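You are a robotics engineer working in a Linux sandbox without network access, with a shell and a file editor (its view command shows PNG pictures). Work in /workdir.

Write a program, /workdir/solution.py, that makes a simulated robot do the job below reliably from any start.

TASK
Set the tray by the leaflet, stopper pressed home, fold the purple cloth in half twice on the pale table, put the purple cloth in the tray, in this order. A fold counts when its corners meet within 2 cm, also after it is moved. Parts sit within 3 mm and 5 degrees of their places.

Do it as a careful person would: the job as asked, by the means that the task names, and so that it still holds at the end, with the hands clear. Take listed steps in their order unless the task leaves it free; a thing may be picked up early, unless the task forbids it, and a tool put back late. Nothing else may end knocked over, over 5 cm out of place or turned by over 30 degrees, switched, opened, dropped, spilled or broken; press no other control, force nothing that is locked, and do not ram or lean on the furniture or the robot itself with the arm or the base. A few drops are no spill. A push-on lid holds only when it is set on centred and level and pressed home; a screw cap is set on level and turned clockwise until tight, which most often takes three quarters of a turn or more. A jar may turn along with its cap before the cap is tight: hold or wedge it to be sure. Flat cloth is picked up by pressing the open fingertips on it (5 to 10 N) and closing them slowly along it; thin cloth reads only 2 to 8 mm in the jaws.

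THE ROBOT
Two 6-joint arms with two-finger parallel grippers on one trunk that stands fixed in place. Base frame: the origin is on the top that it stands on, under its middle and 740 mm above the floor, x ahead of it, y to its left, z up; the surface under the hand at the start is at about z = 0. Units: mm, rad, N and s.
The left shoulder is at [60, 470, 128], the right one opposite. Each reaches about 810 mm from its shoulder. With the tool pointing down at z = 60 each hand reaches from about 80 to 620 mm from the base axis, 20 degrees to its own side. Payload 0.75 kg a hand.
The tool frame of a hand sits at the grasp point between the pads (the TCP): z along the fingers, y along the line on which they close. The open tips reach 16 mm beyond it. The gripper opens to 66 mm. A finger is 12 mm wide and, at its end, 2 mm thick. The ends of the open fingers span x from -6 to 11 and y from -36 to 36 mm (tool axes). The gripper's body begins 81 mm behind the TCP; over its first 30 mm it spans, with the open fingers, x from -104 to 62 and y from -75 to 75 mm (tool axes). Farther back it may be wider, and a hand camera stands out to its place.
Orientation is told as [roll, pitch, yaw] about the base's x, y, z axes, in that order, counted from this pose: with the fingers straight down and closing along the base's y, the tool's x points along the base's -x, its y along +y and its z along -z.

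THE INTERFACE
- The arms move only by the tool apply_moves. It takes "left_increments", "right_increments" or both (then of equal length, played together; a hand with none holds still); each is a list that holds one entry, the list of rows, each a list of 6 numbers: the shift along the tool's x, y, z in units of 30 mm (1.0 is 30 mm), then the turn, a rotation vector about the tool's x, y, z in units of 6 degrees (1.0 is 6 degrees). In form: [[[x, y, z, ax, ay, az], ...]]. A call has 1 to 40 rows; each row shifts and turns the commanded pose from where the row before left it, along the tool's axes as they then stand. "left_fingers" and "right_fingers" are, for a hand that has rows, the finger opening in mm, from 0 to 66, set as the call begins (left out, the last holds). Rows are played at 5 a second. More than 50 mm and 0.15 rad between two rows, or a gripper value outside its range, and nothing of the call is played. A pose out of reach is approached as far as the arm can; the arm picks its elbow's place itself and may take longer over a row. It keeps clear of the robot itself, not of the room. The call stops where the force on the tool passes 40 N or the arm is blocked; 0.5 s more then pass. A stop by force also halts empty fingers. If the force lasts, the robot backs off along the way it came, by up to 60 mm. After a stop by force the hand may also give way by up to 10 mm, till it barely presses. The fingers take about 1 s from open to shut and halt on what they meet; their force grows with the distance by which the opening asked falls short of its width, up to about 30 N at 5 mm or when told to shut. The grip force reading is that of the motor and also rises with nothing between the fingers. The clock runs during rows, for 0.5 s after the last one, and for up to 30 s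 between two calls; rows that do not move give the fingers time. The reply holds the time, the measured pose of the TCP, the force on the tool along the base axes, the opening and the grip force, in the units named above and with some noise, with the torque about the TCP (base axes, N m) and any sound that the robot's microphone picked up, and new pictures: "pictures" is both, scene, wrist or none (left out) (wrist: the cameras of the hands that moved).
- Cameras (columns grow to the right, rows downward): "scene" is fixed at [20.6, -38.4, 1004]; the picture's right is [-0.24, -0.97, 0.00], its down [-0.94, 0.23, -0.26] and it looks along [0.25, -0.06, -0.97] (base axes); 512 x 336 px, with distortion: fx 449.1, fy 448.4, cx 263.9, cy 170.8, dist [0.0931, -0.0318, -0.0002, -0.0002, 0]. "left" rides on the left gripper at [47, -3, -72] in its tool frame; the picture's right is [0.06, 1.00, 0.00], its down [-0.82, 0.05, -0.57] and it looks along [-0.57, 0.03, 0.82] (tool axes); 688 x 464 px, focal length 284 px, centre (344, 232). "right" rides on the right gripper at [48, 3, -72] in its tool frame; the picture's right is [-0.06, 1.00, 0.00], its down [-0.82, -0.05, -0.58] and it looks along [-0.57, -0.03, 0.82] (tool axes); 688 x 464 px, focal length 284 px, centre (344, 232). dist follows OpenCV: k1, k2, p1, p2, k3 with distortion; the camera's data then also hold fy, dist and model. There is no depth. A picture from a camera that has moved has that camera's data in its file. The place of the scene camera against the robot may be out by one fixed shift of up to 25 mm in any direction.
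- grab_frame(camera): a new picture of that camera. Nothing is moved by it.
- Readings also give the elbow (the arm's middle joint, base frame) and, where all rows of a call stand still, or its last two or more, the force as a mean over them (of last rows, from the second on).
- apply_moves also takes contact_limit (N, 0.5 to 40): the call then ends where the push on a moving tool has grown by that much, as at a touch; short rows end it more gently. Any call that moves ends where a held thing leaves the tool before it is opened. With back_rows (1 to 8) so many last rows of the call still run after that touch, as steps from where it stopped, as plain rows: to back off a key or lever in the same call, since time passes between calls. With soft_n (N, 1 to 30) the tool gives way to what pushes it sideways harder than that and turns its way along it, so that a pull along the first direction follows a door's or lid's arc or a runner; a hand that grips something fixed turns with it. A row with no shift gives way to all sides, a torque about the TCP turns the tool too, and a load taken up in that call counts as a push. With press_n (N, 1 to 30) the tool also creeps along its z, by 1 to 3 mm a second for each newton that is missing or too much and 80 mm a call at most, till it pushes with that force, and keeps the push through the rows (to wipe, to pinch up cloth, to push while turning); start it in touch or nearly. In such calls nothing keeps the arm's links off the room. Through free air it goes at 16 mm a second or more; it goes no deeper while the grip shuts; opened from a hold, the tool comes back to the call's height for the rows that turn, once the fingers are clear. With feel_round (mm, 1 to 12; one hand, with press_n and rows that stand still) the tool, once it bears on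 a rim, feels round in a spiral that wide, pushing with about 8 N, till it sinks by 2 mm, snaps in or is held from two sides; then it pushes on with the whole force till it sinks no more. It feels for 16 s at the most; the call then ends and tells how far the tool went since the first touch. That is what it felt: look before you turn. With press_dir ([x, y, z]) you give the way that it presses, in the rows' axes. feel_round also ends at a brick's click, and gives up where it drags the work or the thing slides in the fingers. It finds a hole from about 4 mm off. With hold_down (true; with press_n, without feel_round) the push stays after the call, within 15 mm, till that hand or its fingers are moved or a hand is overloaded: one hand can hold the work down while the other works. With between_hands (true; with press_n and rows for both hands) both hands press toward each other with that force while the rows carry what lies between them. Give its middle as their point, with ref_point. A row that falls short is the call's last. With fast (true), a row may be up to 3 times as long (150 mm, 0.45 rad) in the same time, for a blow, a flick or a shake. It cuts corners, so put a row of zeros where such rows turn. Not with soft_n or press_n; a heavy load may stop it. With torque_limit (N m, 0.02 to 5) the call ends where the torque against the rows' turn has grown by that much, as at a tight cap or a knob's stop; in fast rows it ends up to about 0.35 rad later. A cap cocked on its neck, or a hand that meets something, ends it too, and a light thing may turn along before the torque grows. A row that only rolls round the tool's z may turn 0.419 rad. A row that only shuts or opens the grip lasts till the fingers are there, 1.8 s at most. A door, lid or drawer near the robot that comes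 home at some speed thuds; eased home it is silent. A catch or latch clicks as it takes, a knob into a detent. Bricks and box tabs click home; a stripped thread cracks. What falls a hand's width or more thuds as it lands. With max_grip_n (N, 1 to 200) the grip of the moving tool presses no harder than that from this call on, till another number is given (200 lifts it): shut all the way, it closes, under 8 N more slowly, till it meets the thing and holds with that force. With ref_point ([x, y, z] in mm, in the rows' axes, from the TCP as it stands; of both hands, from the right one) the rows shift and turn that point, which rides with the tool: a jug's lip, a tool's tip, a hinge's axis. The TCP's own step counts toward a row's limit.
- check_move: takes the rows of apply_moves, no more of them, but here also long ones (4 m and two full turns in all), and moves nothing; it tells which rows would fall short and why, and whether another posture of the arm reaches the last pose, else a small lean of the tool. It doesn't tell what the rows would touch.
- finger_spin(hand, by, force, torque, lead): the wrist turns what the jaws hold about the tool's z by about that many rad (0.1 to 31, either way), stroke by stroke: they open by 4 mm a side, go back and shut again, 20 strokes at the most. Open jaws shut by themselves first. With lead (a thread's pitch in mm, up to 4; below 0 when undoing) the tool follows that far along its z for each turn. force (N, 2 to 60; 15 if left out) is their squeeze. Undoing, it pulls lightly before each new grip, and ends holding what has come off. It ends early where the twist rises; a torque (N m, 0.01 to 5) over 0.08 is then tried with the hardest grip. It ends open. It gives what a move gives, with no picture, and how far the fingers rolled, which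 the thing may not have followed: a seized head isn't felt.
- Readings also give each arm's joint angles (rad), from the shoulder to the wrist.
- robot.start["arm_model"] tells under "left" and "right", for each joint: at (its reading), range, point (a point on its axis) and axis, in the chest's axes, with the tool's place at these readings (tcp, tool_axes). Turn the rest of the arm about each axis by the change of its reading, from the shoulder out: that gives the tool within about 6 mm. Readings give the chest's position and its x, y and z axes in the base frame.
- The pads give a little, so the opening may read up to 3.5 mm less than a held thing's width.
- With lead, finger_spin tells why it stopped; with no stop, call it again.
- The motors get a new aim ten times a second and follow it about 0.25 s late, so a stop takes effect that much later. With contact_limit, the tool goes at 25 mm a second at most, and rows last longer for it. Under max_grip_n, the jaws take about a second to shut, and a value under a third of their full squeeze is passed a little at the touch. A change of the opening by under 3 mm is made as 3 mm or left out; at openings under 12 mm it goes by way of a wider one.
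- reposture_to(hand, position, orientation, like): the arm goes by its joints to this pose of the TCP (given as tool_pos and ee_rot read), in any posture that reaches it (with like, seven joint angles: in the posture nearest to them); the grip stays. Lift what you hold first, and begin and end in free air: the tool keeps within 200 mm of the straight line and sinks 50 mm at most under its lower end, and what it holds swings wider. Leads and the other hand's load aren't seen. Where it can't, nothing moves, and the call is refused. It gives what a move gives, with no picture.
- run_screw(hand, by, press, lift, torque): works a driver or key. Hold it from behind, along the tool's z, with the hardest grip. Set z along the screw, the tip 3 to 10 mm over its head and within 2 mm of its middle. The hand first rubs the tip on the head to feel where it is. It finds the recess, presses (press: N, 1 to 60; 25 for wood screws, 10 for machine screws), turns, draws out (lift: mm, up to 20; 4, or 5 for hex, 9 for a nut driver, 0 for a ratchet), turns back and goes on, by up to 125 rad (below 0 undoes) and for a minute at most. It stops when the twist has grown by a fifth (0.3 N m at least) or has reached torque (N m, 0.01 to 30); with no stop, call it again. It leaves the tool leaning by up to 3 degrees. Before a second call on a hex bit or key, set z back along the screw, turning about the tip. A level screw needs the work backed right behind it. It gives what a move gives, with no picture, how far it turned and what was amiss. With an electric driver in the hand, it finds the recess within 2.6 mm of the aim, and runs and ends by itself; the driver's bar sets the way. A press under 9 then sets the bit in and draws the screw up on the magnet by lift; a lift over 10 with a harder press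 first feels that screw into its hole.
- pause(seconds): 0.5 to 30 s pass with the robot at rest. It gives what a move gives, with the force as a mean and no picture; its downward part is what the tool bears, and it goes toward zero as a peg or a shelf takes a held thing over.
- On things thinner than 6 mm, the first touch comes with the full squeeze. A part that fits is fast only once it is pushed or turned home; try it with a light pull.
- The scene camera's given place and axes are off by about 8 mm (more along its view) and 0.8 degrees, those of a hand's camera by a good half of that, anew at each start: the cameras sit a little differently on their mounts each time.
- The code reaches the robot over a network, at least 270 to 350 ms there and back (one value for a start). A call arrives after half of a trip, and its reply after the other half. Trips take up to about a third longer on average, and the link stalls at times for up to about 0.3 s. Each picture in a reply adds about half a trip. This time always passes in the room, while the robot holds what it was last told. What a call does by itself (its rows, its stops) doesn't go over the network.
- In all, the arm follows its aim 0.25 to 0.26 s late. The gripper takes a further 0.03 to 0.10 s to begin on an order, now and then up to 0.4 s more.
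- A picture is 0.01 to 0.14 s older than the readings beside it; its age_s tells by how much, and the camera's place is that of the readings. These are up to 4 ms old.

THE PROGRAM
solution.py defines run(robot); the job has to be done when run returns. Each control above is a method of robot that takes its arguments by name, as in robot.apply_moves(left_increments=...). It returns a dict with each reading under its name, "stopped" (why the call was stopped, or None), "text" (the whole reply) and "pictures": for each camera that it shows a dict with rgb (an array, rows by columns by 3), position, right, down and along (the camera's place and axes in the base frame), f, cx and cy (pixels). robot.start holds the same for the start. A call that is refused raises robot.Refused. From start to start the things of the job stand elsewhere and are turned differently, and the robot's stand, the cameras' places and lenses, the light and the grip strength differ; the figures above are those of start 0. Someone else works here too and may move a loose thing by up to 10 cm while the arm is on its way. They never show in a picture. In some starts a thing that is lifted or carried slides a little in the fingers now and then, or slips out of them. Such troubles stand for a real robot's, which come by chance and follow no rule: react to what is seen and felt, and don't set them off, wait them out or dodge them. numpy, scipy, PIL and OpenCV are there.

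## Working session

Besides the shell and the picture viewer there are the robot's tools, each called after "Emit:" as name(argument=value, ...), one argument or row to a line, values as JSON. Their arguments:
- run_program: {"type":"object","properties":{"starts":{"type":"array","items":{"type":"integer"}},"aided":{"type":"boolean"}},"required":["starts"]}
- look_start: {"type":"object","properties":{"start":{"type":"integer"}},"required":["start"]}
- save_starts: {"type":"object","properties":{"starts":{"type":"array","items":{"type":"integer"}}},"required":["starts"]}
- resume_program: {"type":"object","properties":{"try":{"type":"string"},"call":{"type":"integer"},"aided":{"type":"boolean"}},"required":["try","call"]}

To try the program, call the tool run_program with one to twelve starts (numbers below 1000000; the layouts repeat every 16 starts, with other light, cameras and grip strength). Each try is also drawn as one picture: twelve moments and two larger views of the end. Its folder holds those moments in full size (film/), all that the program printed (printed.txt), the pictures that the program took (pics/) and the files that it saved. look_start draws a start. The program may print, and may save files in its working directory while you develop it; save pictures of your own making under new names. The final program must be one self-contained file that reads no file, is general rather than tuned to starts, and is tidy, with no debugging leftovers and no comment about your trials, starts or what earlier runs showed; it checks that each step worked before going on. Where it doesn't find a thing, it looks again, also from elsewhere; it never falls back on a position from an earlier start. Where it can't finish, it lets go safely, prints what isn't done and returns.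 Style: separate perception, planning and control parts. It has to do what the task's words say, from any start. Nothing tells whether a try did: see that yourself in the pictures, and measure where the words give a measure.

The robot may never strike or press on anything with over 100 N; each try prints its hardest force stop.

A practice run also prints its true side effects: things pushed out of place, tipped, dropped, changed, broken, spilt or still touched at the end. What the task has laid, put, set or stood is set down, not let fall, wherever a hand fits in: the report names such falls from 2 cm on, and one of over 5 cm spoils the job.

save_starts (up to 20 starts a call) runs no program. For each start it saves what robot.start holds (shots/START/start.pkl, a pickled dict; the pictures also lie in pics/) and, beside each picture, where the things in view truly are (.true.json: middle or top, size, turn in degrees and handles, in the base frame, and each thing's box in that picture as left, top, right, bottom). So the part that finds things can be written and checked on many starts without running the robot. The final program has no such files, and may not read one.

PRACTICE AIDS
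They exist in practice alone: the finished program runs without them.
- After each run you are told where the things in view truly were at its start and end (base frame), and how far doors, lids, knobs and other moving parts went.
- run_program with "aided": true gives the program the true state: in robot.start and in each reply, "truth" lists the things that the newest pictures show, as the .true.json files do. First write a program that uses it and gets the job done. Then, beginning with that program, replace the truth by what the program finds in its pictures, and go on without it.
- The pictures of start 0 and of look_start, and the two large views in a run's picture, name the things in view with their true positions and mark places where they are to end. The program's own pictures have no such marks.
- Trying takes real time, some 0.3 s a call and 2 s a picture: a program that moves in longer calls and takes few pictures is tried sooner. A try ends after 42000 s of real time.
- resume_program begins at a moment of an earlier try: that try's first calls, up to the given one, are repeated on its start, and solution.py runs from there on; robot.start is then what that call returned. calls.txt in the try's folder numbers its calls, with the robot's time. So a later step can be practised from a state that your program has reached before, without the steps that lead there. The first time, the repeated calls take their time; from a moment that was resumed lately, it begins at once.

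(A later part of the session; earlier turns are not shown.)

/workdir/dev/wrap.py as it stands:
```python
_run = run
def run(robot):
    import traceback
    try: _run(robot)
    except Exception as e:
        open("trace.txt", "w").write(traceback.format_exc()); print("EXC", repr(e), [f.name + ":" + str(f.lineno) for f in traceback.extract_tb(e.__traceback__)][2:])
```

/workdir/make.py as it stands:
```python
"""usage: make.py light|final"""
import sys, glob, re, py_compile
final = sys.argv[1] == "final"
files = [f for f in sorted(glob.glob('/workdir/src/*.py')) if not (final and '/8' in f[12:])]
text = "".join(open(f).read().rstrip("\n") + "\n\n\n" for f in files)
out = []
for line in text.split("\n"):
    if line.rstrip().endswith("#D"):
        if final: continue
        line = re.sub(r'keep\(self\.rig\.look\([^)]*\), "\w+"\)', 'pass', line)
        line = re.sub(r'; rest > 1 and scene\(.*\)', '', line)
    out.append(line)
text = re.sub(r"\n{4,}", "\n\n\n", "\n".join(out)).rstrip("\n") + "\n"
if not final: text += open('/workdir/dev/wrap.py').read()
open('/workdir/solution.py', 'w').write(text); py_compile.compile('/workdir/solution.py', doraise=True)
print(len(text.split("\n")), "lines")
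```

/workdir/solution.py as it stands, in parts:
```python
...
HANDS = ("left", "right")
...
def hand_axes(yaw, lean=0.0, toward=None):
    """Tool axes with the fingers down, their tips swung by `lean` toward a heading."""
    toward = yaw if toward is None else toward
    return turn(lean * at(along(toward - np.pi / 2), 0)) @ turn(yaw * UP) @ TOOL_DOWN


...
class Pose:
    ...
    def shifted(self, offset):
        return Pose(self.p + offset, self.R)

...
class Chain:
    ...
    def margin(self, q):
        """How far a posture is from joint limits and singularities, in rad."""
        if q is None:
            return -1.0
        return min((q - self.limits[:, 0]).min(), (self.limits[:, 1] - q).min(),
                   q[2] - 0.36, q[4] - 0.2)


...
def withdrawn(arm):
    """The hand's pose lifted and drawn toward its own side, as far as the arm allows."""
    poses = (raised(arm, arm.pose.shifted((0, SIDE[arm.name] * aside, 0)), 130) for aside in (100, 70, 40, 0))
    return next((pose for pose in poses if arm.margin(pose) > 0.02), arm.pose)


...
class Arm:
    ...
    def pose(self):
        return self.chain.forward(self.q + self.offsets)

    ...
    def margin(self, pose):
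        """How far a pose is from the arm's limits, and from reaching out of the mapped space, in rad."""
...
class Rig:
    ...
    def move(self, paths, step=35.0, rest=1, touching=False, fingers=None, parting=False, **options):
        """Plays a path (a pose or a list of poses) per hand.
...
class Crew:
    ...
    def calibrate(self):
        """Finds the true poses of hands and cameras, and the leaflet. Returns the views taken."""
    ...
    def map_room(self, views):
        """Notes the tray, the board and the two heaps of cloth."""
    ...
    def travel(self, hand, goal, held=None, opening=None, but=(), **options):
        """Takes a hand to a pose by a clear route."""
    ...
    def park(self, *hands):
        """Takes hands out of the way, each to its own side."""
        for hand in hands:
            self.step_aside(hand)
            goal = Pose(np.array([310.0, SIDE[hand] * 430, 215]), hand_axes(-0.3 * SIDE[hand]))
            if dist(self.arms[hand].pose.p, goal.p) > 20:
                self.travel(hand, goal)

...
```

```bash
cd /workdir && python3 make.py final && cmp solution.py dev/solution_final.py && echo same && grep -c "^def do_job" solution.py; grep -nE "say\(|[^_]keep\(|DEV|show_top|pickle|open\(|truth|#D" solution.py; awk 'length>120' solution.py | wc -l; diff dev/solution_111.py solution.py; tail -18 solution.py; python3 -c "import solution; print('imports')"; cat /tmp/p111
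```

```text
3116 lines
same
1
0
1415a1416,1421
> def withdrawn(arm):
>     """The hand's pose lifted and drawn toward its own side, as far as the arm allows."""
>     poses = (raised(arm, arm.pose.shifted((0, SIDE[arm.name] * aside, 0)), 130) for aside in (100, 70, 40, 0))
>     return next((pose for pose in poses if arm.margin(pose) > 0.02), arm.pose)
> 
> 
1816c1822,1825
<         """Joint commands along a path, each leading by the friction that it has to overcome."""
---
>         """Joint commands along a path, each leading by the friction that it has to overcome.
> 
>         An arm that has come to rest a little beyond its bounds may still set out from there.
>         """
1817a1827,1828
>         joint_bound = np.clip(self.chain.margin(self.q) - 0.02, -0.05, 0.0)
>         bound = np.clip(self.margin(self.pose) - 0.03, -0.2, -0.05)
1820c1831
<             if q is None or self.chain.margin(q) < 0.0 or self.margin(pose) < -0.05:
---
>             if q is None or self.chain.margin(q) < joint_bound or self.margin(pose) < bound:
2470c2481
< TIME_LIMIT = 3000.0     # the time after which the cloth is not spread anew
---
> TIME_LIMIT = 9000.0     # the time after which the cloth is not spread anew
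2945,2946c2956
<         self.rig.move({hand: raised(arm, arm.pose.shifted((0, SIDE[hand] * 100, 0)), 130)
<                        for hand, arm in self.arms.items()})
---
>         self.rig.move({hand: withdrawn(arm) for hand, arm in self.arms.items()})
    cloth.do(check_tray)
    check_tray()
    left_to_do.pop(0)


def run(robot):
    crew = Crew(robot)
    left_to_do = ["setting the tray", "folding the cloth and putting it in the tray"]
    try:
        do_job(crew, left_to_do)
    except (Unfinished, robot.Refused) as problem:
        print(f"Not done: {' and '.join(left_to_do)} ({problem}).")
    try:
        crew.put_everything_down()
        if crew.room and crew.room.shirt:
            crew.park(*HANDS)
    except (Unfinished, robot.Refused) as problem:
        print(f"The hands could not be parked ({problem}).")
imports
225 79 84 51 [packet fit 0.86 excess 5,0] 77 81 53 79 79 78 78 82 85 85 48 86 90 81 51 [packet fit 0.89 excess 7,-0] 60 60 82 82 85 84 76 46 70 69
226 86 83 51 [packet fit 0.87 excess 7,4] 77 85 85 51 77 83 83 81 87 88 89 81 81 82 88 88 88 87 87 81 87 88 89 87 87 51 58 60 64
228 83 84 85 81 50 [packet fit 0.84 excess 10,-9] 77 78 80 84 86 85 79 79 79 85 88 87 79 49 85 81 84 81 81 81 87 87 80 80 49 44
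```

View /workdir/runs/111_start229/film.png

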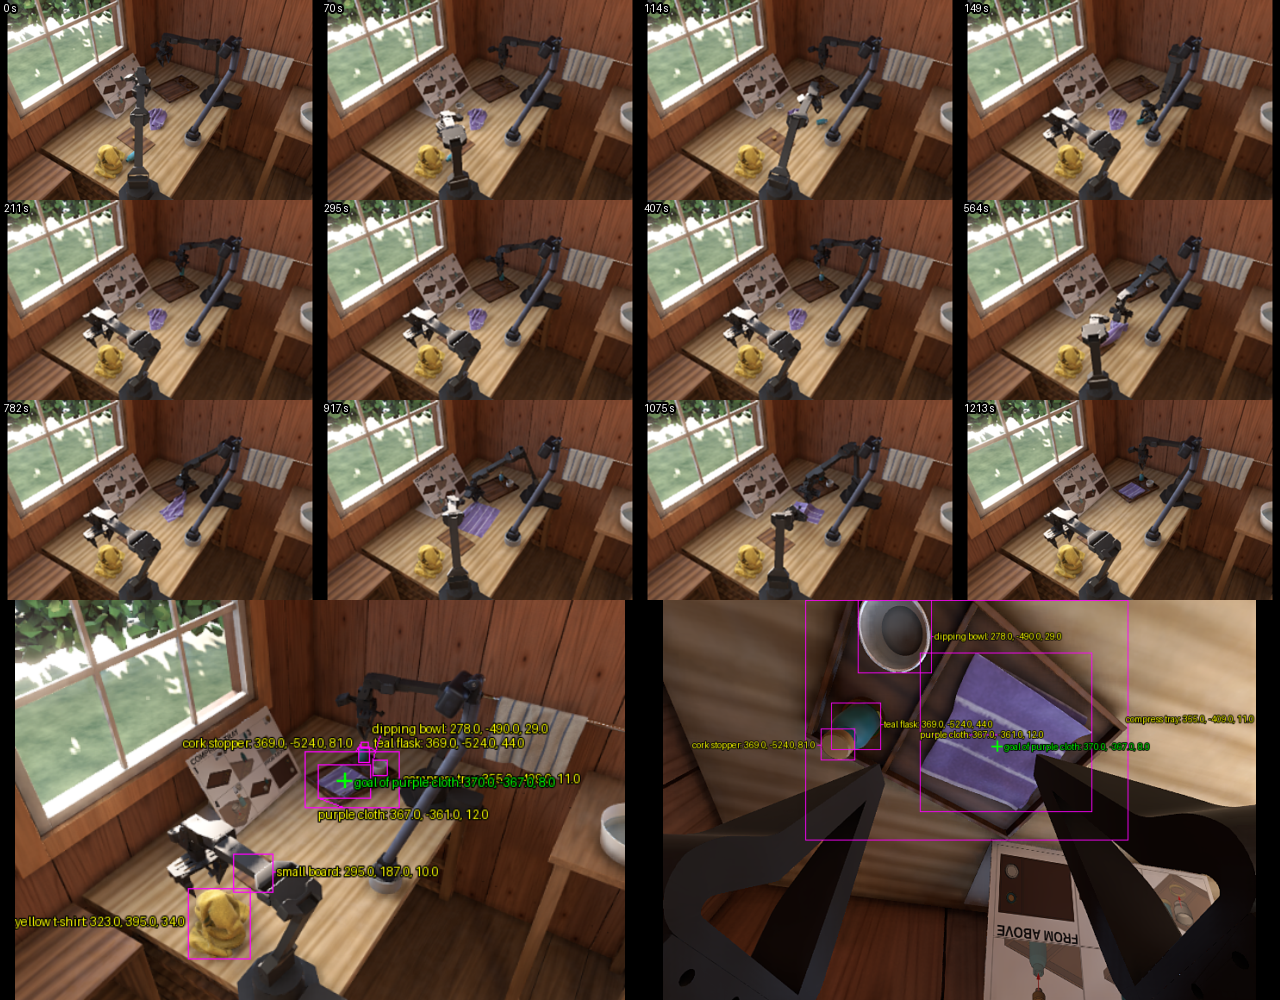

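```bash
cd /workdir && cat >> solution.py <<'EOF'


def do_job(crew, left_to_do):
    crew.map_room(crew.calibrate())
    crew.park(*HANDS)
    arm = crew.arms["right"]
    crew.travel("right", Pose(np.array([135., -230, 130]), hand_axes(np.pi / 2)))
    for _ in range(25):
        if arm.margin(arm.pose) < -0.06: break
        goal = arm.pose.shifted((-2, -6, 0))
        arm.margin = lambda pose: 1.0
        crew.rig.move({"right": goal})
        del arm.margin
    print("beyond", arm.pose.p.round(), round(arm.margin(arm.pose), 3))
    crew.park(*HANDS)
    print("parked", arm.pose.p.round())
    crew.travel("right", Pose(np.array([123., -196, 100]), hand_axes(np.pi / 2)))
    crew.rig.move({"right": withdrawn(arm)})
    print("withdrawn", arm.pose.p.round(), round(arm.margin(arm.pose), 3))
EOF
```

```text
(no output)
```

Emit:
resume_program(
  try="108_start213",
  call=23,
)

```text
start 213: the program ran to its end; ended at 172 s after 26 calls; force stops 0; side effects: none; picture: runs/113_start213/film.png
truly, at the start (base frame, mm): compress tray middle [355.0, -409.0, 11.0], turned -110.0 degrees; teal flask middle [234.0, 309.0, 18.0], turned -9.0 degrees; dipping bowl middle [447.0, -65.0, 21.0], turned -150.0 degrees; cork stopper middle [305.0, 186.0, 21.0], turned -99.0 degrees; purple cloth middle [298.0, -55.0, 18.0], its own corners [[336.0, -20.0, 2.0], [343.0, -150.0, 1.0], [275.0, 8.0, 34.0], [270.0, 65.0, 4.0]], 24% lying open; pale table top [335.0, -110.0, 0.0], turned -90.0 degrees; tray top [370.0, -367.0, 8.0], turned -110.0 degrees; small board middle [296.0, 187.0, 10.0], turned -99.0 degrees; leaflet middle [620.0, -110.0, 133.0], turned -90.0 degrees; yellow t-shirt middle [323.0, 395.0, 34.0], its own corners (two of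 the hem, then the upper outer ends) [[262.0, 393.0, 2.0], [320.0, 398.0, 1.0], [357.0, 302.0, 1.0], [280.0, 466.0, 1.0]], the middle of its top edge [407.0, 381.0, 2.0], 19% lying open
truly, at the end (base frame, mm): compress tray middle [355.0, -409.0, 11.0], turned -110.0 degrees; teal flask middle [262.0, 290.0, 17.0], turned -149.0 degrees; dipping bowl middle [447.0, -65.0, 21.0], turned -150.0 degrees; cork stopper middle [305.0, 185.0, 21.0], turned -99.0 degrees; purple cloth middle [298.0, -55.0, 18.0], its own corners [[336.0, -20.0, 2.0], [343.0, -150.0, 1.0], [275.0, 8.0, 34.0], [270.0, 65.0, 4.0]], 24% lying open; pale table top [335.0, -110.0, 0.0], turned -90.0 degrees; tray top [370.0, -367.0, 8.0], turned -110.0 degrees; yellow t-shirt middle [323.0, 395.0, 34.0], its own corners (two of the hem, then the upper outer ends) [[262.0, 393.0, 2.0], [320.0, 398.0, 1.0], [357.0, 302.0, 1.0], [280.0, 466.0, 1.0]], the middle of its top edge [407.0, 381.0, 2.0], 19% lying open; small board middle [296.0, 186.0, 10.0], turned -99.0 degrees
beyond [ 116. -284.  129.] -0.064
parked [ 311. -430.  214.]
withdrawn [ 122. -268.   99.] 0.041
```

```bash
cd /workdir && cp dev/solution_final.py solution.py && grep -c "^def do_job" solution.py; grep -n "^TIME_LIMIT\|^PATIENCE" solution.py; tail -5 solution.py; python3 -c "import solution; print('imports', solution.run)"
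```

```text
1
2480:PATIENCE = 5000.0       # the time over which the checks of a fold grow more lenient
2481:TIME_LIMIT = 9000.0     # the time after which the cloth is not spread anew
        crew.put_everything_down()
        if crew.room and crew.room.shirt:
            crew.park(*HANDS)
    except (Unfinished, robot.Refused) as problem:
        print(f"The hands could not be parked ({problem}).")
imports <function run at 0x7f8e2e43ea20>
```

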